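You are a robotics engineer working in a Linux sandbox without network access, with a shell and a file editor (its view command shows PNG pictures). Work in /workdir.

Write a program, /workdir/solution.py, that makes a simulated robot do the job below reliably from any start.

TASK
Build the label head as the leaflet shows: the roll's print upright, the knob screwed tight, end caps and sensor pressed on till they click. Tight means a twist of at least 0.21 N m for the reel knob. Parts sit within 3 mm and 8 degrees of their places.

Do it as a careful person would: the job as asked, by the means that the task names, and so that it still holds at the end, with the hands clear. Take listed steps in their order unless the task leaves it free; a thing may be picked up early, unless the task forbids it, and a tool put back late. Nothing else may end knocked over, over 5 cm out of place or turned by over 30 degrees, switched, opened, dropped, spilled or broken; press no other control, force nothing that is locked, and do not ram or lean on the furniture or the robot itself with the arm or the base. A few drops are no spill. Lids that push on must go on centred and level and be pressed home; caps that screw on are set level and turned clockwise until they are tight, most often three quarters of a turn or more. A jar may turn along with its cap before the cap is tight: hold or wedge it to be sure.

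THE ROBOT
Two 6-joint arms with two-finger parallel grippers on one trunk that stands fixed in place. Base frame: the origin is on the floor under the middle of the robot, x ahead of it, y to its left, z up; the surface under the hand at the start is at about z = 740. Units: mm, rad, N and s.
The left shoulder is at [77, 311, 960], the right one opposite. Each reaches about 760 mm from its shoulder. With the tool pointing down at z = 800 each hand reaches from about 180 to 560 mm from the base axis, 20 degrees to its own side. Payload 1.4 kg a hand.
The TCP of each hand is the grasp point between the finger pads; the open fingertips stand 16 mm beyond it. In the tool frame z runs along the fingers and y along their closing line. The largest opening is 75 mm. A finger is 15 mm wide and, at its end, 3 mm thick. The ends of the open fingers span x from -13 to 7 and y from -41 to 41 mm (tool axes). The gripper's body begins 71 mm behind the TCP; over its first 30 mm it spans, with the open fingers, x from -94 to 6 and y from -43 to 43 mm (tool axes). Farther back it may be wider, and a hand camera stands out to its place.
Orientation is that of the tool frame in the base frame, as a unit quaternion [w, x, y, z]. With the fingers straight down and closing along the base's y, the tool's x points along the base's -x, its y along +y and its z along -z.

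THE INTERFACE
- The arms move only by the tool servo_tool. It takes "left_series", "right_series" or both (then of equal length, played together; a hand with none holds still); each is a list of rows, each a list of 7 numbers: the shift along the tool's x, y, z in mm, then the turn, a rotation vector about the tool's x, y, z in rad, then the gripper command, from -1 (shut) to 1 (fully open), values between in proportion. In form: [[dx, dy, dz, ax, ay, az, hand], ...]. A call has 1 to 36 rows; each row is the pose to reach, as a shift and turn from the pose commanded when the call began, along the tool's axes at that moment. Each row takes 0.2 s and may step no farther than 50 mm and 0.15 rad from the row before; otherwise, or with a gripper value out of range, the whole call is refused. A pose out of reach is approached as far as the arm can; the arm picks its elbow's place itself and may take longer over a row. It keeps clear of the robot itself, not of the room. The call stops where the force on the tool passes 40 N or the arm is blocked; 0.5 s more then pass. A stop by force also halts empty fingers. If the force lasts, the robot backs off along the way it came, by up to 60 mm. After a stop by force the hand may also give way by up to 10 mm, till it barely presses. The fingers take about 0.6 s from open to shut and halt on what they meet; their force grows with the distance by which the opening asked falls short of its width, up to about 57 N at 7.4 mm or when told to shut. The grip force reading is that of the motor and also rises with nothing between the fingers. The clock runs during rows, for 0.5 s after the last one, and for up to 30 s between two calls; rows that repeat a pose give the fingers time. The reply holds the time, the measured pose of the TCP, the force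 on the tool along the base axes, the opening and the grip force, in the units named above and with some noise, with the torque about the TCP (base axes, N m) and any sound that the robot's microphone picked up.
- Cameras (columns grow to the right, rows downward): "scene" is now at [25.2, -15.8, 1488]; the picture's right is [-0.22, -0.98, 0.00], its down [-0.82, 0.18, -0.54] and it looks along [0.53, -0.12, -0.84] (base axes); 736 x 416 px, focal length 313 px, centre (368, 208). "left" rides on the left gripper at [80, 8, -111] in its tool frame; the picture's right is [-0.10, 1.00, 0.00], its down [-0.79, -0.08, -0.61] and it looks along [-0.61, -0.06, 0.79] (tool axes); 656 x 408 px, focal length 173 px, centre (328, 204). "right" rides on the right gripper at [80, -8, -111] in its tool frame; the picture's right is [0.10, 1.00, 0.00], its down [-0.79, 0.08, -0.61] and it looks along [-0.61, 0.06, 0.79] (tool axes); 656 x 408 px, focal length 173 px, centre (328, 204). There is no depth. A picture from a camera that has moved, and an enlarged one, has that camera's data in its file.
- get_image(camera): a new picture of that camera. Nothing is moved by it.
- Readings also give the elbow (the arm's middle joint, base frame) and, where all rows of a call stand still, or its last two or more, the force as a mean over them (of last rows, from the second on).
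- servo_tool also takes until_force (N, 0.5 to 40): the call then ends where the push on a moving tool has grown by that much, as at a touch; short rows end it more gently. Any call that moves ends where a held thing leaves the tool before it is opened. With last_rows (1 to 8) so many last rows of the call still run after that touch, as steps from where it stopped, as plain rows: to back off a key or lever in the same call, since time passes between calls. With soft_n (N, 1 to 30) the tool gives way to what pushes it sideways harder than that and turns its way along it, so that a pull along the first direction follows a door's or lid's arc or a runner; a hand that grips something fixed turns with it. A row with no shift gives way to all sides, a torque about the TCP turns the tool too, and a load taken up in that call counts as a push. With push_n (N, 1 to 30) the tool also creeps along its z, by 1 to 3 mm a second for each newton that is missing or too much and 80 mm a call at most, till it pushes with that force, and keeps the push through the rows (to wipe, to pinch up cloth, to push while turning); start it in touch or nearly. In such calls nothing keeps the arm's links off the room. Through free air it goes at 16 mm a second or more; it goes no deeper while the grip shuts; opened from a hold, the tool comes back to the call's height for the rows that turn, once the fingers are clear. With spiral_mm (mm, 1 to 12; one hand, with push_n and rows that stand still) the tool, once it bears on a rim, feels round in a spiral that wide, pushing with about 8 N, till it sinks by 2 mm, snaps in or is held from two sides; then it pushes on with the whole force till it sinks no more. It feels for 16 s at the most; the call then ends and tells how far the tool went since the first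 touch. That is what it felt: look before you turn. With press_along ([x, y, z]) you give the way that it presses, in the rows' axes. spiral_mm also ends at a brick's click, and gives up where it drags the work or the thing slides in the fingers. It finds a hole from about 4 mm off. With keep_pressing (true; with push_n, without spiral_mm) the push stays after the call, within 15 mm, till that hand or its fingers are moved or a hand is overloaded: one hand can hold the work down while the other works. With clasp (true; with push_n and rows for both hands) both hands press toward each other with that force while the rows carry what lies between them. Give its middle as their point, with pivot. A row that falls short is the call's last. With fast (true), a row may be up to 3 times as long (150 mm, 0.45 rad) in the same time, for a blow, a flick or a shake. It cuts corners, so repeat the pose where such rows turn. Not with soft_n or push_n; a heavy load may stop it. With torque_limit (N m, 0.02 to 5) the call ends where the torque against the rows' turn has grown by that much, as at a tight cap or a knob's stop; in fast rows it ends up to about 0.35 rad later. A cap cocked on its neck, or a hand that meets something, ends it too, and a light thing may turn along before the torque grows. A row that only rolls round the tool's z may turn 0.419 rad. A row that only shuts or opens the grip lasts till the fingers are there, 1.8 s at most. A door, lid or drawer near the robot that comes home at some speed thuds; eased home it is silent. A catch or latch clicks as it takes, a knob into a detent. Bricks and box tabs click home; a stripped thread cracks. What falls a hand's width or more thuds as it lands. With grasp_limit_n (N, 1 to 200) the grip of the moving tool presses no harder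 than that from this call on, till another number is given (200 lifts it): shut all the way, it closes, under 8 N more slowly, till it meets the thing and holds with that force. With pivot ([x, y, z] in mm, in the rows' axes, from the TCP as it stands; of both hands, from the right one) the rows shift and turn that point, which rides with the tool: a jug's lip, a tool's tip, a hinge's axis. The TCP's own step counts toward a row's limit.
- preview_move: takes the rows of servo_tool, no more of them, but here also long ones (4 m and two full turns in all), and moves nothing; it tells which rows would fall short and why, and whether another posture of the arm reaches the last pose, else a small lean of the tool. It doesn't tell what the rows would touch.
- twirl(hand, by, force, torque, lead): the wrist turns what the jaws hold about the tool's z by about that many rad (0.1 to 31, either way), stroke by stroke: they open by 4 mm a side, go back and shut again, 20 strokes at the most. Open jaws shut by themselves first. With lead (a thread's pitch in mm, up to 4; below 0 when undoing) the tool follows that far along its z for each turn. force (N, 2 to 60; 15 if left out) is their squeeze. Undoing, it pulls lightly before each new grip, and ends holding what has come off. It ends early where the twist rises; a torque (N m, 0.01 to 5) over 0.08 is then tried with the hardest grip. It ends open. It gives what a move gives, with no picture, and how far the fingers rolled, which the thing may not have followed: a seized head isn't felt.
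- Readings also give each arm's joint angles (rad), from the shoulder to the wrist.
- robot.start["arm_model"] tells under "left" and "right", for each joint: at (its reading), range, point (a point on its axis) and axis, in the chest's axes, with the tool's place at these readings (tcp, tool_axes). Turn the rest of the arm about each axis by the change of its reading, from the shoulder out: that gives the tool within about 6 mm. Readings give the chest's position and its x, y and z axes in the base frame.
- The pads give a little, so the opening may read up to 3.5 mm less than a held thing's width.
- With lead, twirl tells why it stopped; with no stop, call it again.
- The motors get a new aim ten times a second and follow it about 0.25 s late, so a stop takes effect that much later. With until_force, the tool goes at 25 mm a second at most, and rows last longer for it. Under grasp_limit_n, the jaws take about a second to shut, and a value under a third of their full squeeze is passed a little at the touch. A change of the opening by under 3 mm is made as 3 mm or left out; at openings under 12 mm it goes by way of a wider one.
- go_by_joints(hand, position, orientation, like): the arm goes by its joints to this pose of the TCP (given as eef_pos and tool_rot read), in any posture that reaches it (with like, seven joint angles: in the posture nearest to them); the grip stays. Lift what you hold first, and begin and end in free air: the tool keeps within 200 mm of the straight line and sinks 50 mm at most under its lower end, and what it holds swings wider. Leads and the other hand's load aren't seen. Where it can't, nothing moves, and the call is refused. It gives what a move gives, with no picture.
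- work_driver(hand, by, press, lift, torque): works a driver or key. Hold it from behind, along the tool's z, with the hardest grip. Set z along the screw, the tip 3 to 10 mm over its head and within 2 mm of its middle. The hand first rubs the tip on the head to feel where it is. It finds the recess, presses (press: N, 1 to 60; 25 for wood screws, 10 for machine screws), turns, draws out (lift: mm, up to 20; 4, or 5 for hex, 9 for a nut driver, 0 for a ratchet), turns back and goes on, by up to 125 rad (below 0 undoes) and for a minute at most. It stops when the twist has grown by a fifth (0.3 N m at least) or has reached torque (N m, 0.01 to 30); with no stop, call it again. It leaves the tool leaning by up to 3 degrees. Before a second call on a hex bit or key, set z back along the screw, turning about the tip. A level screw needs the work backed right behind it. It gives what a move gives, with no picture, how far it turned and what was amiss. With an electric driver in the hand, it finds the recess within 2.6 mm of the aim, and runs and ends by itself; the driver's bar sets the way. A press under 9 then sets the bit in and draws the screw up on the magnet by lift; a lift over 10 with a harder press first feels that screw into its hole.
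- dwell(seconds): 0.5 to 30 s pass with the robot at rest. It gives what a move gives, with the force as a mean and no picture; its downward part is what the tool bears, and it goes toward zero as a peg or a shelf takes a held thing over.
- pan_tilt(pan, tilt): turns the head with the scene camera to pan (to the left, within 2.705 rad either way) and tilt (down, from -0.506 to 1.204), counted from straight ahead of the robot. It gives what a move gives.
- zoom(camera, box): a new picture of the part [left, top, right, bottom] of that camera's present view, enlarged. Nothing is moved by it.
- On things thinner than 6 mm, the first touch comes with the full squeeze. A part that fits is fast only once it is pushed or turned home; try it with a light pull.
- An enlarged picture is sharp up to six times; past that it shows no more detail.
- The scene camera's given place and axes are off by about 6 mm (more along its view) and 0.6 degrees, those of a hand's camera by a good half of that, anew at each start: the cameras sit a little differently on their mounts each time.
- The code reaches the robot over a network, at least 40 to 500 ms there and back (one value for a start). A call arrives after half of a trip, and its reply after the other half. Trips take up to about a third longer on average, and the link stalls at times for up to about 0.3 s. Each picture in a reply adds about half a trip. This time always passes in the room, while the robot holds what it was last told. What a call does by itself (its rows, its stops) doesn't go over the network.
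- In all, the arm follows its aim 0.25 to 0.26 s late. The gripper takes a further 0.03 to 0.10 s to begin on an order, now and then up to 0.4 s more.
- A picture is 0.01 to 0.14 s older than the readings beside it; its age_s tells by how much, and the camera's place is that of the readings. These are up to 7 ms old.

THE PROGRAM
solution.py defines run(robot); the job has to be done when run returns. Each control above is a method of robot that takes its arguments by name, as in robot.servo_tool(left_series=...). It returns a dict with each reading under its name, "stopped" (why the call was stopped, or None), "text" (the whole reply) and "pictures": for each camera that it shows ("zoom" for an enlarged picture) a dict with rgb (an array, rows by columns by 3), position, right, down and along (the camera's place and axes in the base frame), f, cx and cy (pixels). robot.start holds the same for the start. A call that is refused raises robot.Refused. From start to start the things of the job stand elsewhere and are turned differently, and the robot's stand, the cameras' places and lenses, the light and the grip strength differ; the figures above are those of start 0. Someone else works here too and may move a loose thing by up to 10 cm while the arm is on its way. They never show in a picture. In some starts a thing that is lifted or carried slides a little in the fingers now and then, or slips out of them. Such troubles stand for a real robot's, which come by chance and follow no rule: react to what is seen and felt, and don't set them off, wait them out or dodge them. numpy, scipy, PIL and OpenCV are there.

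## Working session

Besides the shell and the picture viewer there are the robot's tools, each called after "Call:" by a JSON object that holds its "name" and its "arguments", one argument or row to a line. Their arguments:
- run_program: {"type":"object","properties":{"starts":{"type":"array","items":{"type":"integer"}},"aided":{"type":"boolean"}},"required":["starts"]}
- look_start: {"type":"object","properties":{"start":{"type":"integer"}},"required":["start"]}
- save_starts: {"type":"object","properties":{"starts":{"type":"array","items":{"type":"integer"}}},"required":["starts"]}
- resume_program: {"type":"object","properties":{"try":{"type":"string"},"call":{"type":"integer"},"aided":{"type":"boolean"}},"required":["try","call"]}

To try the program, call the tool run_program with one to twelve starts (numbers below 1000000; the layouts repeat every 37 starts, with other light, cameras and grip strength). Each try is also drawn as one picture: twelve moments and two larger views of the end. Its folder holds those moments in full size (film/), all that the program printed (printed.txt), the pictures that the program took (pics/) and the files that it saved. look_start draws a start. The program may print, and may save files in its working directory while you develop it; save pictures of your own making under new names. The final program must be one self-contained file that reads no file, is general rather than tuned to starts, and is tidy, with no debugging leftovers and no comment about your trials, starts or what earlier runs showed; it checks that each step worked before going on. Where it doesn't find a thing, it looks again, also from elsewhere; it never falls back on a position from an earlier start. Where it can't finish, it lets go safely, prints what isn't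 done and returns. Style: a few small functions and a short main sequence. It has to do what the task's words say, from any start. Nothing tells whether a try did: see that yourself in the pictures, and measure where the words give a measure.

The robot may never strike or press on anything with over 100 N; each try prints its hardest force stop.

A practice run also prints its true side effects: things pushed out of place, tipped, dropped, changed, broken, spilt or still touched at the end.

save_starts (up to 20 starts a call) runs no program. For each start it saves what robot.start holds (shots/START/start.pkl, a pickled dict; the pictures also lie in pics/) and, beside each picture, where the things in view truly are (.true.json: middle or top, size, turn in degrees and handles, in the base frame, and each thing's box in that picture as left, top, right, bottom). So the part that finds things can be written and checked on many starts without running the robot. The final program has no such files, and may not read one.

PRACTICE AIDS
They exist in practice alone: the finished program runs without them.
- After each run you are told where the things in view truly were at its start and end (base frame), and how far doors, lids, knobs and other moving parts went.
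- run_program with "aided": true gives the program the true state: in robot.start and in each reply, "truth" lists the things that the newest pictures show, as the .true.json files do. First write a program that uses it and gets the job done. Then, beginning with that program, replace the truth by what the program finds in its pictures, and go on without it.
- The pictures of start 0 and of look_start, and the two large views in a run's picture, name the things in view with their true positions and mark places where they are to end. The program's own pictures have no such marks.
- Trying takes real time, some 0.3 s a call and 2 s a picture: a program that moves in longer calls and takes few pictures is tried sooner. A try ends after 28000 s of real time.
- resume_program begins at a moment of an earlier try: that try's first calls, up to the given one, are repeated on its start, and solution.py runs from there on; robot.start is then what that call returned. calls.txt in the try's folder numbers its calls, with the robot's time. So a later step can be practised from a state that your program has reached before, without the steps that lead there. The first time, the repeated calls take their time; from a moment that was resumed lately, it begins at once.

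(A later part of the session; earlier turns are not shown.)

```bash
cd /workdir && cat src/00_head.py src/10_geometry.py src/15_parts.py src/20_vision.py
```

```text
"""Builds the label head as its leaflet shows. Lengths are in mm, angles in degrees unless they are joints."""
from contextlib import suppress
from copy import copy
from dataclasses import dataclass, replace
from functools import cached_property, lru_cache

import cv2
import numpy as np
from numpy.linalg import inv, norm
from scipy.optimize import least_squares
from scipy.spatial import ConvexHull
from scipy.spatial.transform import Rotation
from scipy.stats import theilslopes

cv2.setNumThreads(1)


class Trouble(Exception):
    """A step did not work out."""


# ---------------------------------------------------------------- poses and shapes

UP = np.array([0.0, 0.0, 1.0])


def rot(vector):
    return cv2.Rodrigues(np.asarray(vector, float))[0]


def rotvec(R):
    return Rotation.from_matrix(R[:3, :3]).as_rotvec()


def pose(at=(0, 0, 0), turn=(0, 0, 0)):
    T = np.eye(4)
    T[:3, :3], T[:3, 3] = rot(turn), at
    return T


def spin(degrees, at=(0, 0, 0)):
    return pose(at, UP * np.radians(degrees))


def apply(T, points):
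    return np.asarray(points, float) @ T[:3, :3].T + T[:3, 3]


def shifted(T, by):
    return pose(by) @ T


def between(a, b, share):
    return shifted(a, share * (b - a)[:3, 3]) @ pose(turn=share * rotvec(inv(a) @ b))


def steps_to(start, goal, shift, turn):
    count = int(max(norm((goal - start)[:3, 3]) / shift, norm(rotvec(inv(start) @ goal)) / turn)) + 1
    return [between(start, goal, (k + 1) / count) for k in range(count)]


def bearing(vector):
    return np.degrees(np.arctan2(vector[1], vector[0]))


def angle_between(a, b):
    return np.degrees(np.arctan2(norm(np.cross(a, b)), np.dot(a, b)))


def hull(points):
    """The convex hull of the points as rows [normal, offset]; inside, all rows give less than zero."""
    return np.unique(ConvexHull(points).equations.round(5), axis=0)


def depth_in(planes, points):
    return -(points @ planes[:, :3].T + planes[:, 3]).max(axis=-1)


def hidden(points, eye, solids):
    """Which of the points lie behind one of the convex solids, as seen from the eye."""
    behind = np.zeros(len(points), bool)
    for planes in solids:
        start = planes[:, :3] @ eye + planes[:, 3] + 0.15
        slope = (points - eye) @ planes[:, :3].T
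        cut = -start / np.where(abs(slope) < 1e-9, 1e-9, slope)
        enter = np.where(slope <= -1e-9, cut, 0).max(axis=1)
        behind |= np.maximum(enter, 0) < np.minimum(np.where(slope > -1e-9, cut, 1).min(axis=1), 1)
    return behind


class Prism:
    """An upright cylinder (size: radius) or box (size: two half widths); without height, a mere outline."""

    def __init__(self, size, bottom, top=None, at=(0, 0)):
        self.size, self.bottom, self.top = size, bottom, bottom if top is None else top
        self.at, self.round = np.array(at, float), np.isscalar(size)
        self.solid = self.top > self.bottom

    def outline(self, z, step):
        """Points round the outline at height z, and its directions there."""
        if self.round:
            a = np.linspace(0, 2 * np.pi, max(12, int(6.3 * self.size / step)), endpoint=False)
            return (np.c_[self.at + self.size * np.c_[np.cos(a), np.sin(a)], 0 * a + z],
                    np.c_[-np.sin(a), np.cos(a), 0 * a])
        corners = np.c_[self.corners(), [z] * 4]
        return stack(line(corners[k - 1], corners[k], step) for k in range(4))

    def corners(self):
        if self.round:
            return self.outline(0, self.size / 4)[0][:, :2]
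        return self.at + np.array([[1, 1], [-1, 1], [-1, -1], [1, -1]]) * self.size

    def vertices(self):
        return np.array([[*c, z] for c in self.corners() for z in (self.bottom, self.top)])

    def edges(self, eye, step):
        found = [self.outline(z, step) for z in {self.bottom, self.top}]
        if self.top - self.bottom > 5:
            uprights = self.corners()
            if self.round:
                to_eye = eye[:2] - self.at
                half = np.arccos(min(1, self.size / max(norm(to_eye), 1e-6)))
                a = np.radians(bearing(to_eye)) + np.array([half, -half])
                uprights = self.at + self.size * np.c_[np.cos(a), np.sin(a)]
            found += [line([*c, self.bottom], [*c, self.top], step) for c in uprights]
        return stack(found)


def line(a, b, step):
    a, b = np.array(a), np.array(b)
    count = max(2, int(norm(b - a) / step))
    return a + np.outer((np.arange(count) + 0.5) / count, b - a), np.tile((b - a) / norm(b - a), (count, 1))


def stack(pairs):
    return tuple(np.concatenate(column) for column in zip(*pairs))


class Shape:
    """A rigid thing made of prisms, with ribs that stand out so far from them; its origin is the middle of its foot."""

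    def __init__(self, *prisms, ribs=0.0):
        self.prisms, self.ribs = prisms, ribs
        bodies = [p for p in prisms if p.solid]
        self.vertices = np.concatenate([p.vertices() for p in bodies])
        self.solids = [hull(p.vertices()) for p in bodies]
        self.height = self.vertices[:, 2].max()
        self.radius = norm(self.vertices[:, :2], axis=1).max()
        self.middle = UP * self.height / 2
        self.cloud = np.concatenate([p.outline(z, 8)[0] for p in bodies for z in np.arange(p.top, p.bottom, -15)])

    def edges(self, eye, step):
        points, along = stack(p.edges(eye, step) for p in self.prisms)
        seen = ~hidden(points, eye, self.solids)
        return points[seen], along[seen]


def grid(*ranges):
    return np.stack(np.meshgrid(*ranges, indexing="ij"), axis=-1).reshape(-1, len(ranges)).astype(float)


def placed(solids, T):
    return [planes @ inv(T) for planes in solids]


# ---------------------------------------------------------------- the kit

TABLE = 740.0
DECK, COLLAR = 16.0, 19.0  # heights of the plate's face and of its collars over the table
SPINDLE, BACK_PIN, FRONT_PIN = (-90, 20), (-12, 40), (-30, -45)
SHAFT, POST, SOCKET, DOWELS = (45, 25), (106, 36), (30, -45), (100, -45)

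PLATE = Shape(
    Prism((139, 74), 5.7, DECK),
    Prism(12, DECK, COLLAR, SPINDLE), Prism(4, COLLAR, 91.2, SPINDLE),
    Prism(8, DECK, COLLAR, BACK_PIN), Prism(4, COLLAR, 68.5, BACK_PIN),
    Prism(8, DECK, COLLAR, FRONT_PIN), Prism(4, COLLAR, 68.5, FRONT_PIN),
    Prism(12, DECK, COLLAR, SHAFT), Prism((5, 5), COLLAR, 53.4, SHAFT),
    Prism(18, DECK, COLLAR, POST), Prism(12.4, COLLAR, 53.2, POST),
    Prism(3, DECK, 37.5, (84, -45)), Prism(3, DECK, 37.5, (116, -45)),
    Prism((20.2, 12.2), DECK, 23.1, SOCKET), Prism((17.5, 9.5), 23.1, at=SOCKET))
PLATE_FACE = grid(np.arange(-130, 131, 20), np.arange(-60, 61, 20), [DECK])
LEAFLET = Shape(Prism((0.3, 210), 0, 297))
LEAFLET_FACE = grid([0], np.arange(-210, 211, 14), np.arange(0, 300, 18))

# Colours are ranges of log(red / green), log(blue / green) and log(green), each counted from the table's own.
BARE = (-0.12, 0.15), (-0.07, 0.07), (-0.9, 0.4)
PALE = (0.15, 0.5), (-0.12, 0.12), (-0.55, 1.0)
WHITE = (0.17, 0.5), (-0.12, 0.12), (-0.05, 1.0)
GREY = (0.18, 0.5), (-0.08, 0.12), (-0.7, 0.2)
BLACK = (0.08, 0.5), (-0.08, 0.12), (-2.2, -0.25)
YELLOW = (0.25, 0.62), (-1.2, -0.16), (-0.4, 1.0)
BROWN = (0.25, 0.68), (-0.55, -0.14), (-1.6, 0.25)
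ORANGE = (0.62, 1.1), (-0.8, -0.16), (-0.7, 0.4)
RED = (0.75, 1.7), (-0.22, 0.1), (-1.9, -0.3)
BLUE = (-0.6, 0.2), (0.28, 1.0), (-1.4, 0.1)
GREEN = (-0.7, 0.05), (-0.8, -0.22), (-1.3, 0.3)
DULL = PALE, GREY, BLACK  # these are the plate's colours too


@dataclass(eq=False)
class Part:
    name: str
    shape: Shape
    colour: tuple
    seat: tuple  # its foot on the plate
    entry: float  # the height of its foot where it meets what takes it
    hold: float  # the pads' height on it
    floor: float = 0  # the fingers stay above this height on it
    period: int = 0  # the turn after which it fits again; 0 if it is round
    squeeze: float = 50  # N
    has_top: bool = False  # it can stand upside down, and has another outline then
    clicks: bool = False
    pitch: float = 0  # of its thread
    at: np.ndarray = None  # its pose, if known
    wrong_places: tuple = ()  # where its middle was taken to be, and was not
    astray: bool = False  # it may have fallen anywhere, and may lean on something
    started: bool = False  # it is on its pin or thread, and lifting it would lift the plate
    clicked: bool = False
    done: bool = False

    @property
    def over(self):
        return self.entry - self.seat[2]

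    @property
    def corners(self):
        return apply(self.at, self.shape.vertices)

    @property
    def middle(self):
        return apply(self.at, self.shape.middle)

    @property
    def on_deck(self):
        return self.corners[:, 2].min() > TABLE + DECK / 2

    def lose(self):
        """Forgets its pose, which has proved wrong."""
        self.wrong_places += (self.middle,)
        self.astray |= self.started or len(self.wrong_places) > 1
        self.at, self.started = None, False

    def width(self, grip):
        """How wide it is between the fingers."""
        return np.ptp(self.shape.vertices[self.shape.vertices[:, 2] >= self.floor] @ grip[:3, 1])


def kit():
    """The parts in the leaflet's order."""
    roller = Shape(Prism(10, 0.5, 41.3), Prism(4.55, 41.7), Prism(4.55, 0.1))
    cap = Shape(Prism(9, 0, 12), Prism(7, 12, 14), Prism(4, 0))
    return [
        Part("reel hub", Shape(Prism(37.5, 0, 3), Prism(12.4, 3, 43), Prism(11.4, 44), Prism(4.5, 43.3)),
             BLACK, (*SPINDLE, COLLAR), 92, 24, floor=3.1),
        Part("label roll", Shape(Prism(28.9, 0, 40), *[Prism(r, z) for r in (13, 15.7) for z in (0, 40)]),
             YELLOW, (*SPINDLE, COLLAR + 3), COLLAR + 44, 20, squeeze=30),
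        Part("reel disc", Shape(Prism(37.5, 0, 3), Prism(12.6, 3, 14.6), Prism(4.5, 14.6)),
             GREY, (*SPINDLE, COLLAR + 44.3), 92, 10.5, floor=3.1),
        Part("reel knob", Shape(Prism(9, 0, 5), Prism(15.55, 5, 16.35), Prism(4.3, 16.35), Prism(4.3, 0), ribs=0.45),
             ORANGE, (*SPINDLE, COLLAR + 59.3), 92, 9, has_top=True, pitch=1.25),
        Part("back guide roller", roller, PALE, (*BACK_PIN, COLLAR), 69.5, 18),
        Part("front guide roller", roller, PALE, (*FRONT_PIN, COLLAR), 69.5, 18),
        Part("back end cap", cap, BLUE, (*BACK_PIN, COLLAR + 42), 69.5, 8, has_top=True, clicks=True),
        Part("front end cap", cap, BLUE, (*FRONT_PIN, COLLAR + 42), 69.5, 8, has_top=True, clicks=True),
        Part("card core", Shape(Prism(16.5, 0, 41.6), Prism(13, 41.6)),
             BROWN, (*POST, COLLAR), 54.5, 20, squeeze=10),
        Part("drive roller", Shape(Prism(16, 0.8, 41), Prism((5.5, 5.5), 41.8)),
             RED, (*SHAFT, COLLAR), 54.5, 18, period=90),
        Part("peel block", Shape(Prism((25.9, 8.9), 0, 41.7), Prism(3.6, 41.7, at=(16, 0)), Prism(3.6, 41.7, at=(-16, 0))),
             PALE, (*DOWELS, DECK), 38.5, 18, period=180),
        Part("gap sensor", Shape(Prism((16.8, 8.8), 0, 16), *[Prism((16.8, 3), 16, 47.2, (0, y)) for y in (-5.8, 5.8)]),
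             GREEN, (*SOCKET, DECK), 23, 22, period=180, has_top=True, clicks=True)]


# ---------------------------------------------------------------- fitting shapes to pictures

class View:
    """A picture and its camera; `camera` is the camera's pose in the frame that things are fitted in."""

    def __init__(self, picture):
        self.rgb, self.f = picture["rgb"], picture["f"]
        self.centre = np.array([picture["cx"], picture["cy"]]) - 0.5
        self.camera = pose(picture["position"])
        self.camera[:3, :3] = Rotation.from_matrix(
            np.array([picture["right"], picture["down"], picture["along"]]).T).as_matrix()
        self.size = np.array(self.rgb.shape[1::-1])
        self.smooth = cv2.GaussianBlur(np.sqrt(self.rgb.astype(np.float32) * 255), (0, 0), 1.0)
        self.blinds = []

    def project(self, points):
        local = (points - self.camera[:3, 3]) @ self.camera[:3, :3]
        return local[..., :2] / np.maximum(local[..., 2:], 1) * self.f + self.centre

    def on_plane(self, pixels, z):
        rays = np.c_[(np.atleast_2d(pixels) - self.centre) / self.f, np.ones(len(np.atleast_2d(pixels)))]
        rays = rays @ self.camera[:3, :3].T
        return self.camera[:3, 3] + rays * (z - self.camera[2, 3]) / np.minimum(rays[:, 2:], -1e-3)

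    def inside(self, pixels, rim=3):
        return ((pixels > rim) & (pixels < self.size - 1 - rim)).all(axis=-1)

    @cached_property
    def edge_distance(self):
        """For each of eight directions, the distance to the nearest edge that runs across it."""
        dx, dy = (cv2.Sobel(self.smooth, cv2.CV_32F, *order) for order in ((1, 0), (0, 1)))
        strongest = np.hypot(dx, dy).argmax(axis=2)[..., None]
        dx, dy = (np.take_along_axis(d, strongest, 2)[..., 0] for d in (dx, dy))
        floor = max(6.0, 2.0 * np.median(np.hypot(dx, dy)))
        edges = cv2.Canny((8 * dx).astype(np.int16), (8 * dy).astype(np.int16), 8 * floor, 16 * floor, L2gradient=True)
        sector = np.arctan2(dy, dx) / np.pi * 8
        return np.array([cv2.distanceTransform(np.uint8((edges == 0) | (abs((sector - k + 4) % 8 - 4) > 1)),
                                               cv2.DIST_L2, 3) for k in range(8)])

    @property
    def edges(self):
        return np.uint8(self.edge_distance.min(axis=0) == 0)

    def visible_edges(self, shape, T, count):
        """Points on those edges of the shape at T that are in sight, and the edges' normals in the picture."""
        eye = self.camera[:3, 3]
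        points, along = shape.edges(apply(inv(T), eye), (6 * shape.radius + shape.height) * 2 / count)
        world = apply(T, points)
        pixels = self.project(world)
        runs = self.project(world + 0.1 * along @ T[:3, :3].T) - pixels
        seen = self.inside(pixels) & ~hidden(world, eye, self.blinds) & (norm(runs, axis=1) > 1e-6)
        runs = runs[seen] / norm(runs[seen], axis=1, keepdims=True)
        return points[seen], np.c_[-runs[:, 1], runs[:, 0]]

    def edge_offsets(self, pixels, normals, reach):
        """How far along each normal the likeliest edge lies, and how clear it is (0 to 1)."""
        steps = np.arange(-2 * reach - 1.5, 2 * reach + 1.6, 0.5)
        grid = (pixels[:, None] + normals[:, None] * steps[:, None]).astype(np.float32)
        profile = cv2.remap(self.smooth, grid, None, cv2.INTER_CUBIC, borderMode=cv2.BORDER_REPLICATE)
        slope = norm(profile[:, 2:] - profile[:, :-2], axis=2)
        before, here, after, steps = slope[:, :-2], slope[:, 1:-1], slope[:, 2:], steps[2:-2]
        clear = here ** 2 / (here ** 2 + 3.0 ** 2) * ((here >= before) & (here > after))
        best = np.arange(len(pixels)), (clear * here ** 0.3 * np.exp(-0.5 * (steps / reach) ** 2)).argmax(axis=1)
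        bend = np.minimum(before[best] - 2 * here[best] + after[best], -1e-6)
        return steps[best[1]] + np.clip(0.25 * (before[best] - after[best]) / bend, -0.5, 0.5), clear[best]


def moved(points, pivot, changes):
    """The points under each of the changes [turn about the pivot, shift]."""
    turns = Rotation.from_rotvec(changes[:, :3]).as_matrix()
    return (points - pivot) @ turns.transpose(0, 2, 1) + pivot + changes[:, None, 3:]


def change_pose(change, pivot):
    return pose(pivot + change[3:], change[:3]) @ pose(-pivot)


def doubt(turn, shift, axes=np.eye(3)):
    """The spread of a pose: degrees about and mm along the given axes."""
    return np.kron(np.eye(2), axes[:3, :3]) * np.r_[np.radians(np.ones(3) * turn), np.ones(3) * shift]


def search(view, shape, T, spread, pivot, rounds=5, tries=400):
    """A rough change of pose, in units of the spread, that lays the shape's edges on the picture's, and how well."""
    points, normals = view.visible_edges(shape, T, 130)
    if len(points) < 12:
        return np.zeros(6), 0.0
    points = apply(T, points)
    sector = np.round(np.arctan2(normals[:, 1], normals[:, 0]) / np.pi * 8).astype(int) % 8
    dice = np.random.default_rng(0)
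    guesses = dice.normal(size=(3 * tries, 6)) * 1.2
    for left in range(rounds, 0, -1):
        pixels = view.project(moved(points, pivot, guesses @ spread.T))
        slack = np.clip(0.3 * np.median(norm(pixels[:40] - pixels[0], axis=2)), 2.5, 2.5 * left)
        column, row = np.clip(np.round(pixels), 0, view.size - 1).astype(int).transpose(2, 0, 1)
        match = np.maximum(0, 1 - view.edge_distance[sector, row, column] / slack).mean(axis=1)
        best = guesses[np.argsort(0.004 * (guesses ** 2).sum(axis=1) - match)[:14]]
        scatter = dice.normal(size=(tries, 6)) * 0.35 * guesses.std(axis=0) * dice.random((tries, 1))
        guesses = np.r_[best, best[dice.integers(0, len(best), tries)] + scatter]
    return best[0], match.max()


def fit(views, shape, guess, spread, pivot=None, rough=True):
    """The pose of the shape that best explains the views, and the share of its edges that they bear out."""
    pivot = apply(guess, shape.middle) if pivot is None else pivot
    u = search(views[0], shape, guess, spread, pivot)[0] if rough else np.zeros(6)
    ribs = shape.ribs * views[0].f / norm((guess - views[0].camera)[:3, 3])
    for reach in np.maximum((4, 3, 2, 1.5, 1.5, 1), ribs):
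        T = change_pose(spread @ u, pivot) @ guess
        rows, misses, weights = [np.eye(6)], [-u], [np.ones(6)]
        for view in views:
            points, normals = view.visible_edges(shape, T, 400)
            if len(points) < 12:
                continue
            pixels = view.project(moved(apply(guess, points), pivot, (u + 0.01 * np.eye(7, 6, -1)) @ spread.T))
            offsets, clear = view.edge_offsets(pixels[0], normals, reach)
            rows.append(((pixels[1:] - pixels[0]) * normals).sum(axis=2).T / 0.01)
            misses.append(offsets)
            weights.append(0.25 * clear)
        if len(rows) == 1:
            return guess, 0.0
        rows, misses, weights = (np.concatenate(a) for a in (rows, misses, weights))
        step = np.zeros(6)
        for _ in range(4):
            trust = weights / (1 + ((misses - rows @ step) / (0.5 * reach)) ** 2)
            trust[:6] = 1
            step = np.linalg.solve((rows.T * trust) @ rows, (rows.T * trust) @ misses)
        u = u + step
    borne = (weights > 0.1) & (abs(misses - rows @ step) < 1.2 * reach)
    return change_pose(spread @ u, pivot) @ guess, borne[6:].mean()
```

```bash
cd /workdir && cat src/30_arm.py src/35_finding.py src/40_bench.py
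```

```text
# ---------------------------------------------------------------- the arms

DOWN = pose(turn=(0, np.pi, 0))
LINKS = [(0, 0, 0), (20, 0, 0), (0, 0, 264), (245, 0, 60), (0, 0, -74), (0, 0, 0)]
HINGES = np.eye(3)[[2, 1, 1, 1, 0, 2]]
FLANGE = pose((-44, 0, -166.3)) @ DOWN
UPPER_ARM, FOREARM, STRAIGHT = 264.0, np.hypot(245, 60), -np.arctan2(245, 60)
LIMITS = np.array([[-1.3, -1.53, STRAIGHT, -3.1, -1.53, -2.05], [2.5, 2.05, 1.48, -0.035, 1.53, 2.05]])  # of the left arm
ELBOW = 2
STIFFNESS = np.array([80.0, 80, 80, 10, 10, 10])  # N m a rad
OPEN = 75.0


def chain(base, joints):
    frames = [pose(base)]
    for link, hinge, angle in zip(LINKS, HINGES, joints):
        frames.append(frames[-1] @ pose(link, hinge * angle))
    return frames[1:]


def forward(base, joints):
    return chain(base, joints)[-1] @ FLANGE


def inverse(base, tools):
    """The joint angles for any number of tool poses; the elbow's is under its limit where they are too far."""
    wrist = tools @ inv(FLANGE)
    x, y, z = np.moveaxis(wrist[..., :3, 3] - base, -1, 0)
    yaw = np.arctan2(y, x)
    ahead = np.cos(yaw)[..., None] * wrist[..., 0, :3] + np.sin(yaw)[..., None] * wrist[..., 1, :3]
    aside = np.cos(yaw)[..., None] * wrist[..., 1, :3] - np.sin(yaw)[..., None] * wrist[..., 0, :3]
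    pitch = np.arctan2(ahead[..., 2], wrist[..., 2, 2])
    out, up = np.hypot(x, y) + 74 * np.sin(pitch) - 20, z + 74 * np.cos(pitch)
    cosine = (out ** 2 + up ** 2 - UPPER_ARM ** 2 - FOREARM ** 2) / (2 * UPPER_ARM * FOREARM)
    bend = np.arccos(np.clip(cosine, -1, 1)) - np.maximum(cosine - 1, 0)
    shoulder = np.arctan2(out, up) - np.arctan2(FOREARM * np.sin(bend), UPPER_ARM + FOREARM * np.cos(bend))
    return np.stack([yaw, shoulder, bend + STRAIGHT, pitch - shoulder - bend - STRAIGHT,
                     -np.arcsin(np.clip(aside[..., 2], -1, 1)), np.arctan2(aside[..., 0], aside[..., 1])], axis=-1)


@lru_cache(None)
def hand_pieces(gap):
    """The corners of the convex pieces of a hand, in its tool frame: the two blades first."""
    def slab(side, *rows):
        return np.array([(x, side * (gap / 2 + y), z) for z, back, front, thick in rows
                         for x in (back, front) for y in (0, thick)])
    blades = [slab(side, (16, -5, 7, 3), (-18, -38, 7, 10)) for side in (1, -1)]
    roots = [slab(side, (-18, -38, 7, 10), (-42, -72, 7, 24), (-60, -94, 7, 27)) for side in (1, -1)]
    camera = np.array([(x, y, z) for x, z in ((102, -124), (80, -104), (60, -125), (85, -145)) for y in (-28, 28)])
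    return blades + roots + [grid((-94, 7), (-45, 45), (-101, -60)), grid((-80, -10), (-34, 34), (-215, -101)),
                             grid((-10, 80), (-14, 14), (-134, -116)), camera]


@lru_cache(None)
def hand_solids(gap):
    return [hull(piece) for piece in hand_pieces(gap)]


class Arm:
    """One arm. Poses going in and out are true ones: the errors of its readings are calibrated away."""

    def __init__(self, robot, name):
        self.robot, self.name, self.side = robot, name, 1 if name == "left" else -1
        self.base = np.array([60.0, 300.0 * self.side, 960.0])
        self.limits = np.sort(LIMITS * (self.side, 1, 1, 1, 1, 1), axis=0)
        self.errors = np.zeros(15)  # six joints' zeros, the shift of the base, the camera's turn and shift
        self.opening = OPEN
        self.load = self.source = None  # the held part, and the pose from which it was taken
        self.grip = self.span = None  # the tool's pose in that part's frame, and the gap that it keeps
        self.failures = []  # the poses at which the present step has gone wrong
        self.misses = [np.zeros(3)] * 2  # how far ahead and to the left of where it saw their places parts have gone on
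        self.note(robot.start)
        self.command = self.reading  # the pose that it was last told
        self.aim = self.reading  # the reading at which that would leave it here, in free air
        self.lens = View(robot.start["pictures"][name])
        self.mount = inv(self.reading) @ self.lens.camera

    def note(self, reply):
        w, *xyz = reply[self.name + "_tool_rot"]
        self.reading = pose(reply[self.name + "_eef_pos"], Rotation.from_quat([*xyz, w]).as_rotvec())
        self.gap = reply[self.name + "_finger_gap"]
        if self.load and any(sound in (reply.get("heard") or "") for sound in ("snap", "click")):
            self.load.clicked = True
        if reply.get("heard"): print("    HEARD", reply["heard"])  #DBG
        self.force, self.torque = np.array(reply[self.name + "_contact_force"]), np.array(reply[self.name + "_torque"])
        return reply

    def true_tool(self, reading, errors):
        joints = inverse(self.base, reading)
        return forward(self.base + errors[6:9], joints + errors[:6]) @ inv(forward(self.base, joints)) @ reading

    def true_camera(self, reading, errors):
        return self.true_tool(reading, errors) @ self.mount @ pose(errors[12:], errors[9:12])

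    @property
    def tool(self):
        return self.true_tool(self.reading, self.errors)

    @property
    def held(self):
        return self.tool @ inv(self.grip)

    def joints(self, tools):
        return inverse(self.base + self.errors[6:9], tools)

    def slack(self, tools):
        """How far each joint stays from its limits, in rad."""
        joints = self.joints(tools) - self.errors[:6]
        return np.minimum(joints - self.limits[0], self.limits[1] - joints)

    def as_read(self, tool):
        reading = tool
        for _ in range(3):
            reading = reading @ inv(self.true_tool(reading, self.errors)) @ tool
        return reading

    def pressing(self, tool, force, at, twist=0.0):
        """The pose to aim at for the soft joints to press down at a point, and to twist about it, from a held pose."""
        base, joints = self.base + self.errors[6:9], self.joints(tool)
        torques = [T[:3, :3] @ hinge @ (np.cross(at - T[:3, 3], -UP * force) / 1000 + UP * twist)
                   for T, hinge in zip(chain(base, joints), HINGES)]
        return forward(base, np.clip(joints + torques / STIFFNESS, *(self.limits + self.errors[:6])))

    def follow(self, path, rest=0, touching=False, **options):
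        """Runs through the poses. Unless it is touching something, where it then rests corrects its later aims."""
        aims = [self.aim]
        for goal in path:
            aims += steps_to(aims[-1], self.as_read(goal), 48, 0.145)
        aims = aims[1:] + aims[-1:] * rest
        for first in range(0, len(aims), 36):
            steps = [inv(self.aim) @ T for T in aims[first:first + 36]]
            rows = [[*T[:3, 3].tolist(), *rotvec(T).tolist(), self.opening / OPEN * 2 - 1] for T in steps]
            reply = self.note(self.robot.servo_tool(**{self.name + "_series": rows}, **options))
            self.aim, self.command = self.aim @ steps[-1], self.command @ steps[-1]
            if reply["stopped"] or "out of reach" in reply["text"]:
                print("    STOPPED", reply["stopped"], reply["text"][-300:].replace("\n", " | "))  #DBG
                self.aim = self.command = self.reading
                break
        if self.load and self.opening == 0 and self.gap < self.span - 5:
            self.load.astray, self.load = True, None
            raise Trouble("it slipped out of the fingers")
        if not touching:
            self.command = between(self.command, self.reading, 0.08)
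            self.aim = between(self.aim, self.reading, 0.5 if norm((self.aim - self.reading)[:3, 3]) < 8 else 1)
        return reply

    def move(self, goal, step=20.0, rest=0, **options):
        """Goes straight to a pose."""
        return self.follow(steps_to(self.true_tool(self.aim, self.errors), goal, step, 0.1), rest, **options)

    def set_opening(self, opening, **options):
        self.opening = min(opening, OPEN)
        return self.follow([], 3, True, **options)

    def look(self, around=None, radius=None):
        """A picture of the hand's camera; enlarged if a place is given."""
        self.lens.camera = self.true_camera(self.reading, self.errors)
        view = take(self.robot, self.name, self.lens, around, radius)
        self.reading = view.camera @ inv(self.mount)
        view.camera = self.true_camera(self.reading, self.errors)
        view.blinds = placed(hand_solids(round(self.gap))[:6], self.tool)
        return view


class Head:
    """The scene camera."""

    def __init__(self, robot):
        self.robot, self.lens, self.error = robot, None, np.eye(4)

    def look(self, around=None, radius=None):
        view = take(self.robot, "scene", self.lens, around, radius)
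        view.camera = view.camera @ self.error
        if around is None:
            self.lens = view
        return view


def take(robot, camera, lens, around, radius):
    """A picture of all that a camera shows, or an enlarged one of a place; `lens` is an earlier whole view."""
    if around is None:
        return View(robot.get_image(camera=camera)["pictures"][camera])
    depth = max(apply(inv(lens.camera), around)[2], 40)
    half = np.clip(radius * lens.f / depth, lens.size[1] / 12, lens.size[1] / 2) * lens.size / lens.size[1]
    middle = np.clip(lens.project(around), half, lens.size - half)
    box = np.round(np.r_[middle - half, middle + half]).astype(int).tolist()
    return View(robot.zoom(camera=camera, box=box)["pictures"]["zoom"])


# ---------------------------------------------------------------- finding things on the table

FLAT, LEANING = doubt((0.01, 0.01, 8), (5, 5, 0.3)), doubt(9, (10, 10, 4))
MAP_STEP, MAP_CORNER, MAP_SIZE = 4.0, np.array([100.0, -800.0]), (200, 400)
MAP = grid(*[MAP_CORNER[k] + MAP_STEP * np.arange(MAP_SIZE[k]) for k in (0, 1)], [TABLE])


def table_colour(view):
    pixels = view.project(grid(np.arange(250, 700, 10), np.arange(-450, 450, 10), [TABLE]))
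    column, row = np.round(pixels[view.inside(pixels)]).astype(int).T
    samples = np.log(view.rgb[row, column] + 8.0)
    return np.median(samples[samples[:, 1] - samples[:, 0] > 0.15], axis=0)


def colour_mask(view, table, colour):
    red, green, blue = np.moveaxis(np.log(cv2.GaussianBlur(view.rgb, (0, 0), 0.6) + 8.0) - table, -1, 0)
    return np.uint8(np.logical_and.reduce([(low < value) & (value < high) for value, (low, high)
                                           in zip((red - green, blue - green, green), colour)]))


def from_above(view, mask, height=0.0):
    pixels = view.project(MAP + UP * height).reshape(*MAP_SIZE, 2).astype(np.float32)
    return cv2.remap(mask, pixels, None, cv2.INTER_NEAREST)


def silhouette(view, points, margin=0):
    mask = np.zeros(view.rgb.shape[:2], np.uint8)
    cv2.fillConvexPoly(mask, cv2.convexHull(np.round(view.project(points)).astype(np.int32)), 1)
    return cv2.dilate(mask, np.ones((2 * margin + 1,) * 2, np.uint8))


def tracing(view, shape, T):
    """The edges of the shape that are in sight, as a mask some pixels wide."""
    mask = np.zeros(view.rgb.shape[:2], np.uint8)
    column, row = np.round(view.project(apply(T, view.visible_edges(shape, T, 4000)[0]))).astype(int).T
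    mask[row, column] = 1
    return cv2.dilate(mask, np.ones((7, 7)))


def blobs(view, mask, least, most):
    """The middles of the mask's patches that cover between so many square mm, the largest first."""
    _, _, stats, middles = cv2.connectedComponentsWithStats(mask)
    depth = apply(inv(view.camera), view.on_plane(middles, TABLE + 20))[:, 2]
    area = stats[:, cv2.CC_STAT_AREA] * (depth / view.f) ** 2
    return [middles[k] for k in np.argsort(-area) if k and least < area[k] < most]


def rough_plate(view, table):
    """The pose, up to a half turn, of the pale patch that has the plate's outline."""
    pale = from_above(view, colour_mask(view, table, PALE), DECK).astype(np.float32)
    offsets = grid(*[np.arange(-46, 47) * MAP_STEP] * 2, [0])
    best = []
    for yaw in range(0, 180, 4):
        beyond = (abs(apply(spin(-yaw), offsets)[:, :2]) - (139, 74)).max(axis=1).reshape(93, 93)
        within, rim = beyond < 0, (beyond > 3) & (beyond < 20)
        score = cv2.filter2D(pale, -1, np.float32(within / within.sum() - rim / rim.sum()))
        best.append((score.max(), yaw, score.argmax()))
    _, yaw, cell = max(best)
    return spin(yaw, MAP[cell])


def largest_patch(mask):
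    outline = max(cv2.findContours(mask, cv2.RETR_EXTERNAL, cv2.CHAIN_APPROX_NONE)[0], key=cv2.contourArea)
    return cv2.drawContours(0 * mask, [outline], 0, 1, -1)


def table_top(view, table):
    """The table's top in the picture, with all that stands on it."""
    bare = largest_patch(cv2.morphologyEx(colour_mask(view, table, BARE), cv2.MORPH_OPEN, np.ones((7, 7))))
    return cv2.erode(cv2.fillConvexPoly(0 * bare, cv2.convexHull(cv2.findNonZero(bare)), 1), np.ones((5, 5)))


def find_leaflet(view, table, plate):
    """The pose of the leaflet's face."""
    paper = colour_mask(view, table, WHITE) & table_top(view, table) & ~silhouette(view, apply(plate, PLATE.vertices), 1)
    patch = largest_patch(cv2.morphologyEx(paper, cv2.MORPH_CLOSE, np.ones((3, 3))))
    for operation in (cv2.MORPH_CLOSE, cv2.MORPH_OPEN):
        patch = cv2.morphologyEx(patch, operation, np.ones((15, 15)))
    columns = np.flatnonzero(patch.any(axis=0))
    foot = view.on_plane(np.c_[columns, len(patch) - 0.5 - patch[::-1, columns].argmax(axis=0)], TABLE)
    slope, x, *_ = theilslopes(foot[:, 0], foot[:, 1])
    foot = foot[abs(foot[:, 0] - x - slope * foot[:, 1]) < 15]
    rough = spin(-bearing((1, slope)), (foot[0] + foot[-1]) / 2) @ pose(turn=(0, np.radians(25), 0))
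    return fit([view], LEAFLET, rough, doubt((0.3, 1, 3), (8, 12, 1)), rough[:3, 3])[0]


def resting(part, turn):
    """The part turned so, with its middle over the origin and its lowest point at z = 0."""
    at = turn @ pose(-part.shape.middle)
    return shifted(at, -UP * apply(at, part.shape.vertices)[:, 2].min())


def upright(part, step=15):
    return [spin(yaw) for yaw in range(0, max(part.period, 1), step)]


def lying(part, step=15):
    sides = [pose(turn=(0, np.pi / 2, 0)) @ spin(turn) for turn in ((90, 0) if part.astray and part.period == 180 else (90,))]
    return [resting(part, spin(yaw) @ side) for side in sides for yaw in range(0, 360, step)] if part.floor == 0 else []


def inverted(part):
    return [resting(part, rest @ DOWN) for rest in upright(part)] if part.has_top else []


def leaning(part):
    return [resting(part, spin(yaw) @ pose(turn=(0, np.radians(tilt), 0)) @ rest)
            for yaw, tilt in grid(range(0, 360, 30), range(10, 180, 20)) for rest in upright(part, 45)]


def stands(at):
    return at[2, 2] > 0.9


def read_print(view, mask, part, at):
    """The roll's pose, turned over if its yellow band is not the upper one."""
    shares = []
    for z in (5, 35):
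        ring = Prism(29.3, z).outline(z, 3)[0]
        ring = ring[~hidden(ring, apply(inv(at), view.camera[:3, 3]), part.shape.solids)]
        column, row = np.clip(np.round(view.project(apply(at, ring))), 0, view.size - 1).astype(int).T
        shares.append(mask[row, column].sum() / max(len(ring), 1))
    return at if shares[1] >= shares[0] else at @ pose(UP * part.shape.height) @ DOWN


def likeness(view, part, mask, at, borne):
    """How well the part at a pose explains a view, which shows its colour in a mask and bears out a share of its edges."""
    corners = apply(at, part.shape.vertices)
    top = silhouette(view, corners[corners[:, 2] > corners[:, 2].max() - 6])
    borne *= min(1.0, (mask & top).sum() / (0.3 * top.sum() + 1))
    if not part.astray:
        return borne - 0.1 * (not stands(at))
    edges = view.edges & silhouette(view, corners)  # any way up is likely, so edges that are not its own must tell
    own = (edges & tracing(view, part.shape, at)).sum() / (edges.sum() + 1)
    print("      ", round(borne, 2), round(own, 2), apply(at, part.shape.middle).round(), at[2, :3].round(2))  #DBG
    return borne * (0.45 + 0.55 * own)


def identify(view, part, mask, place, floor):
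    """The pose of the part on a floor that best explains what is seen at a place, and how well."""
    results = []
    for family in (upright, lying, inverted, leaning)[:3 + part.astray]:
        spread, trials = LEANING if family is leaning else FLAT, []
        for rest in family(part):
            top = apply(rest, part.shape.vertices)[:, 2].max()
            height = top / 2 if part.astray else top if part.colour is PALE else part.floor or 0.7 * top
            guess = shifted(rest, view.on_plane(view.project(place), floor + height)[0] - UP * height)
            middle = apply(guess, part.shape.middle)
            change, match = search(view, part.shape, guess, spread, middle, 3, 60)
            trials.append((match, change_pose(spread @ change, middle) @ guess))
        for _, guess in sorted(trials, key=lambda trial: -trial[0])[:10 if family is leaning else 4]:
            at, borne = fit([view], part.shape, guess, spread / 2)
            results.append((likeness(view, part, mask, at, borne) - 0.06 * (family is leaning), at))
    borne, at = max(results, key=lambda result: result[0])
    return borne, read_print(view, mask, part, at) if part.colour is YELLOW else at


# ---------------------------------------------------------------- what is known of the bench

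SHELF = np.r_[grid([168], np.arange(-420, 421, 15), np.arange(805, 906, 10)), grid((100, 134), np.arange(-420, 421, 20), (860, 900)),
              grid((70, 115), (-345, -320, -300, -280, -255, 255, 280, 300, 320, 345), (920, 950, 980, 1010))]


class Bench:
    def __init__(self, robot):
        self.robot, self.parts = robot, kit()
        self.head, self.arms = Head(robot), [Arm(robot, "left"), Arm(robot, "right")]
        self.plate = self.leaflet = None  # their poses
        self.free = None  # for each cell of the map, how far the bare table reaches round it

    def other(self, arm):
        return self.arms[arm is self.arms[0]]

    def obstacles(self, without=None):
        clouds = [SHELF] + [apply(p.at, p.shape.cloud) for p in self.parts if p.at is not None and p is not without]
        if self.plate is not None:
            clouds += [apply(self.plate, np.r_[PLATE.cloud, PLATE_FACE]), apply(self.leaflet, LEAFLET_FACE)]
        return np.concatenate(clouds)

    def solids_near(self, part):
        """The solids of the plate and of the other parts that may hide a part, a little enlarged."""
        solids = [s for p in self.parts if p.at is not None and p.name != part.name for s in placed(p.shape.solids, p.at)]
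        solids += placed(PLATE.solids[int(part.on_deck):], self.plate)
        return [planes - (0, 0, 0, 2) for planes in solids if depth_in(planes, part.middle) > -150]

    def supposing(self, poses):
        """The bench as it would be with some parts at other poses."""
        other = copy(self)
        other.parts = [replace(p, at=poses[p]) if p in poses else p for p in self.parts]
        return other

    def missing(self):
        return [p for p in self.parts if p.at is None]

    def mounted_solids(self, plate):
        return [s for p in self.parts if p.done for s in placed(p.shape.solids, plate @ inv(self.plate) @ p.at)]

    def move_plate(self, seen):
        plate = spin(bearing(seen[:, 0]), (*seen[:2, 3], TABLE))
        for part in self.parts:
            if part.done or part.started:
                part.at = plate @ inv(self.plate) @ part.at
        self.plate = plate

    def fit_plate(self, view, guess):
        view.blinds = self.mounted_solids(guess)
        seen, _ = fit([view], PLATE, guess, doubt((0.6, 0.6, 2), 6))
        view.blinds = self.mounted_solids(seen)
        return fit([view], PLATE, seen, doubt(1, 10), rough=False)

    def find_plate(self):
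        """Finds the plate and the leaflet, and levels the scene camera by the plate."""
        for pan in (0.0, 0.15, -0.15):
            self.robot.pan_tilt(pan=pan, tilt=1.0)
            whole = self.head.look()
            rough = rough_plate(whole, table_colour(whole))
            for guesses in ([] if self.plate is None else [[self.plate]]) + [[rough, rough @ spin(180)]]:
                view = self.head.look(guesses[0][:3, 3] + 30 * UP, 150)
                seen, borne = max((self.fit_plate(view, guess) for guess in guesses), key=lambda result: result[1])
                print("  find plate", seen[:3, 3].round(1), round(borne, 2))  #DBG
                if borne > 0.65:
                    self.move_plate(seen)
                    levelling = inv(view.camera) @ self.plate @ inv(seen) @ view.camera
                    self.head.error, whole.camera = self.head.error @ levelling, whole.camera @ levelling
                    self.leaflet = find_leaflet(whole, table_colour(whole), self.plate)
                    return whole
        raise Trouble("the plate is not to be seen")

    def sight_leaflet(self):
        """An enlarged view of the leaflet's foot, before which pale parts are hard to make out."""
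        view = self.head.look(self.leaflet[:3, 3], 140)
        self.leaflet, _ = fit([view], LEAFLET, self.leaflet, doubt((0.2, 0.5, 1), (3, 3, 0.5)), self.leaflet[:3, 3], rough=False)
        return view

    def uncovered(self, view, with_deck=False):
        """Where the view shows neither the leaflet nor the plate with its parts."""
        covers = [apply(self.leaflet, grid([0], (-220, 220), (0, 310)))] + [p.corners for p in self.parts if p.done]
        covers += [] if with_deck else [apply(self.plate, grid((-141, 141), (-76, 76), (4, DECK)))]
        return 1 - np.bitwise_or.reduce([silhouette(view, cover, 1) for cover in covers])

    def strays(self, eye):
        """The places on and beside the plate that show edges which nothing known explains."""
        view = eye.look(self.plate[:3, 3] + 30 * UP, 170)
        seen, _ = self.fit_plate(view, self.plate)
        known = [tracing(view, PLATE, seen)] + [silhouette(view, p.corners, 3) for p in self.parts if p.at is not None]
        around = silhouette(view, apply(seen, grid((-170, 170), (-105, 105), (0, 50)))) & self.uncovered(view, True)
        patches = cv2.morphologyEx(view.edges & around & ~np.bitwise_or.reduce(known), cv2.MORPH_CLOSE, np.ones((21, 21)))
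        return [view.on_plane(spot, TABLE + 30)[0] for spot in blobs(view, patches, 60, 9000)[:6]]

    def take_stock(self, whole):
        """Maps the bare table, and forgets the place of each loose part that has left it."""
        table = table_colour(whole)
        bare = from_above(whole, colour_mask(whole, table, BARE) & table_top(whole, table))
        self.free = cv2.distanceTransform(cv2.medianBlur(bare, 3), cv2.DIST_L2, 3) * MAP_STEP
        in_sight = self.uncovered(whole)
        for part in self.parts:
            if part.at is not None and not (part.done or part.started):
                patch = silhouette(whole, part.corners) & in_sight
                if (colour_mask(whole, table, part.colour) & patch).sum() < 0.06 * patch.sum() - 1:
                    part.at = None

    def seek(self, eye, whole):
        """Looks for the parts whose place is not known, in a whole view of the head or a hand."""
        table, close_ups = table_colour(whole), {}
        top = table_top(whole, table)
        for part in sorted(self.missing(), key=lambda p: -p.shape.radius):
            best, size = 0.5, part.shape.radius * max(part.shape.radius, part.shape.height)
            known = [silhouette(whole, p.corners) for p in self.parts if p.at is not None]
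            mask = colour_mask(whole, table, part.colour) & self.uncovered(whole, part.astray and part.colour not in DULL)
            spots = blobs(whole, mask & top, 0.5 * part.shape.radius ** 2, 6 * size)
            if part.astray and part.colour in DULL:
                spots += [spot for spot in map(whole.project, self.strays(eye)) if whole.inside(spot)]
            for spot in spots:
                place, (column, row) = whole.on_plane(spot, TABLE + 20)[0], np.round(spot).astype(int)
                if best > 0.78 or any(k[row, column] for k in known) or min(norm(place - a.base) for a in self.arms) > 850:
                    continue
                key = next((key for key in close_ups if norm(spot - key) < 5), tuple(spot))
                view = close_ups[key] = close_ups.get(key) or eye.look(place, 75)
                on_deck = part.astray and (abs(apply(inv(self.plate), place)[:2]) < (145, 80)).all()
                if part.astray:
                    view.blinds = view.blinds + placed(PLATE.solids[1:], self.plate) + self.mounted_solids(self.plate)
                mask = colour_mask(view, table, part.colour) & self.uncovered(view, part.astray)
                borne, at = identify(view, part, mask, place, TABLE + DECK * on_deck)
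                borne -= 0.12 * sum(norm(apply(at, part.shape.middle) - wrong) < 20 for wrong in part.wrong_places)
                print("  seek", part.name, place.round(), round(borne, 2), at[:3, 3].round(), round(at[2, 2], 1))  #DBG
                if part.astray: snap("stray", view, [(part.shape, at)])  #DBG
                if borne > best:
                    best, part.at = borne, at
```

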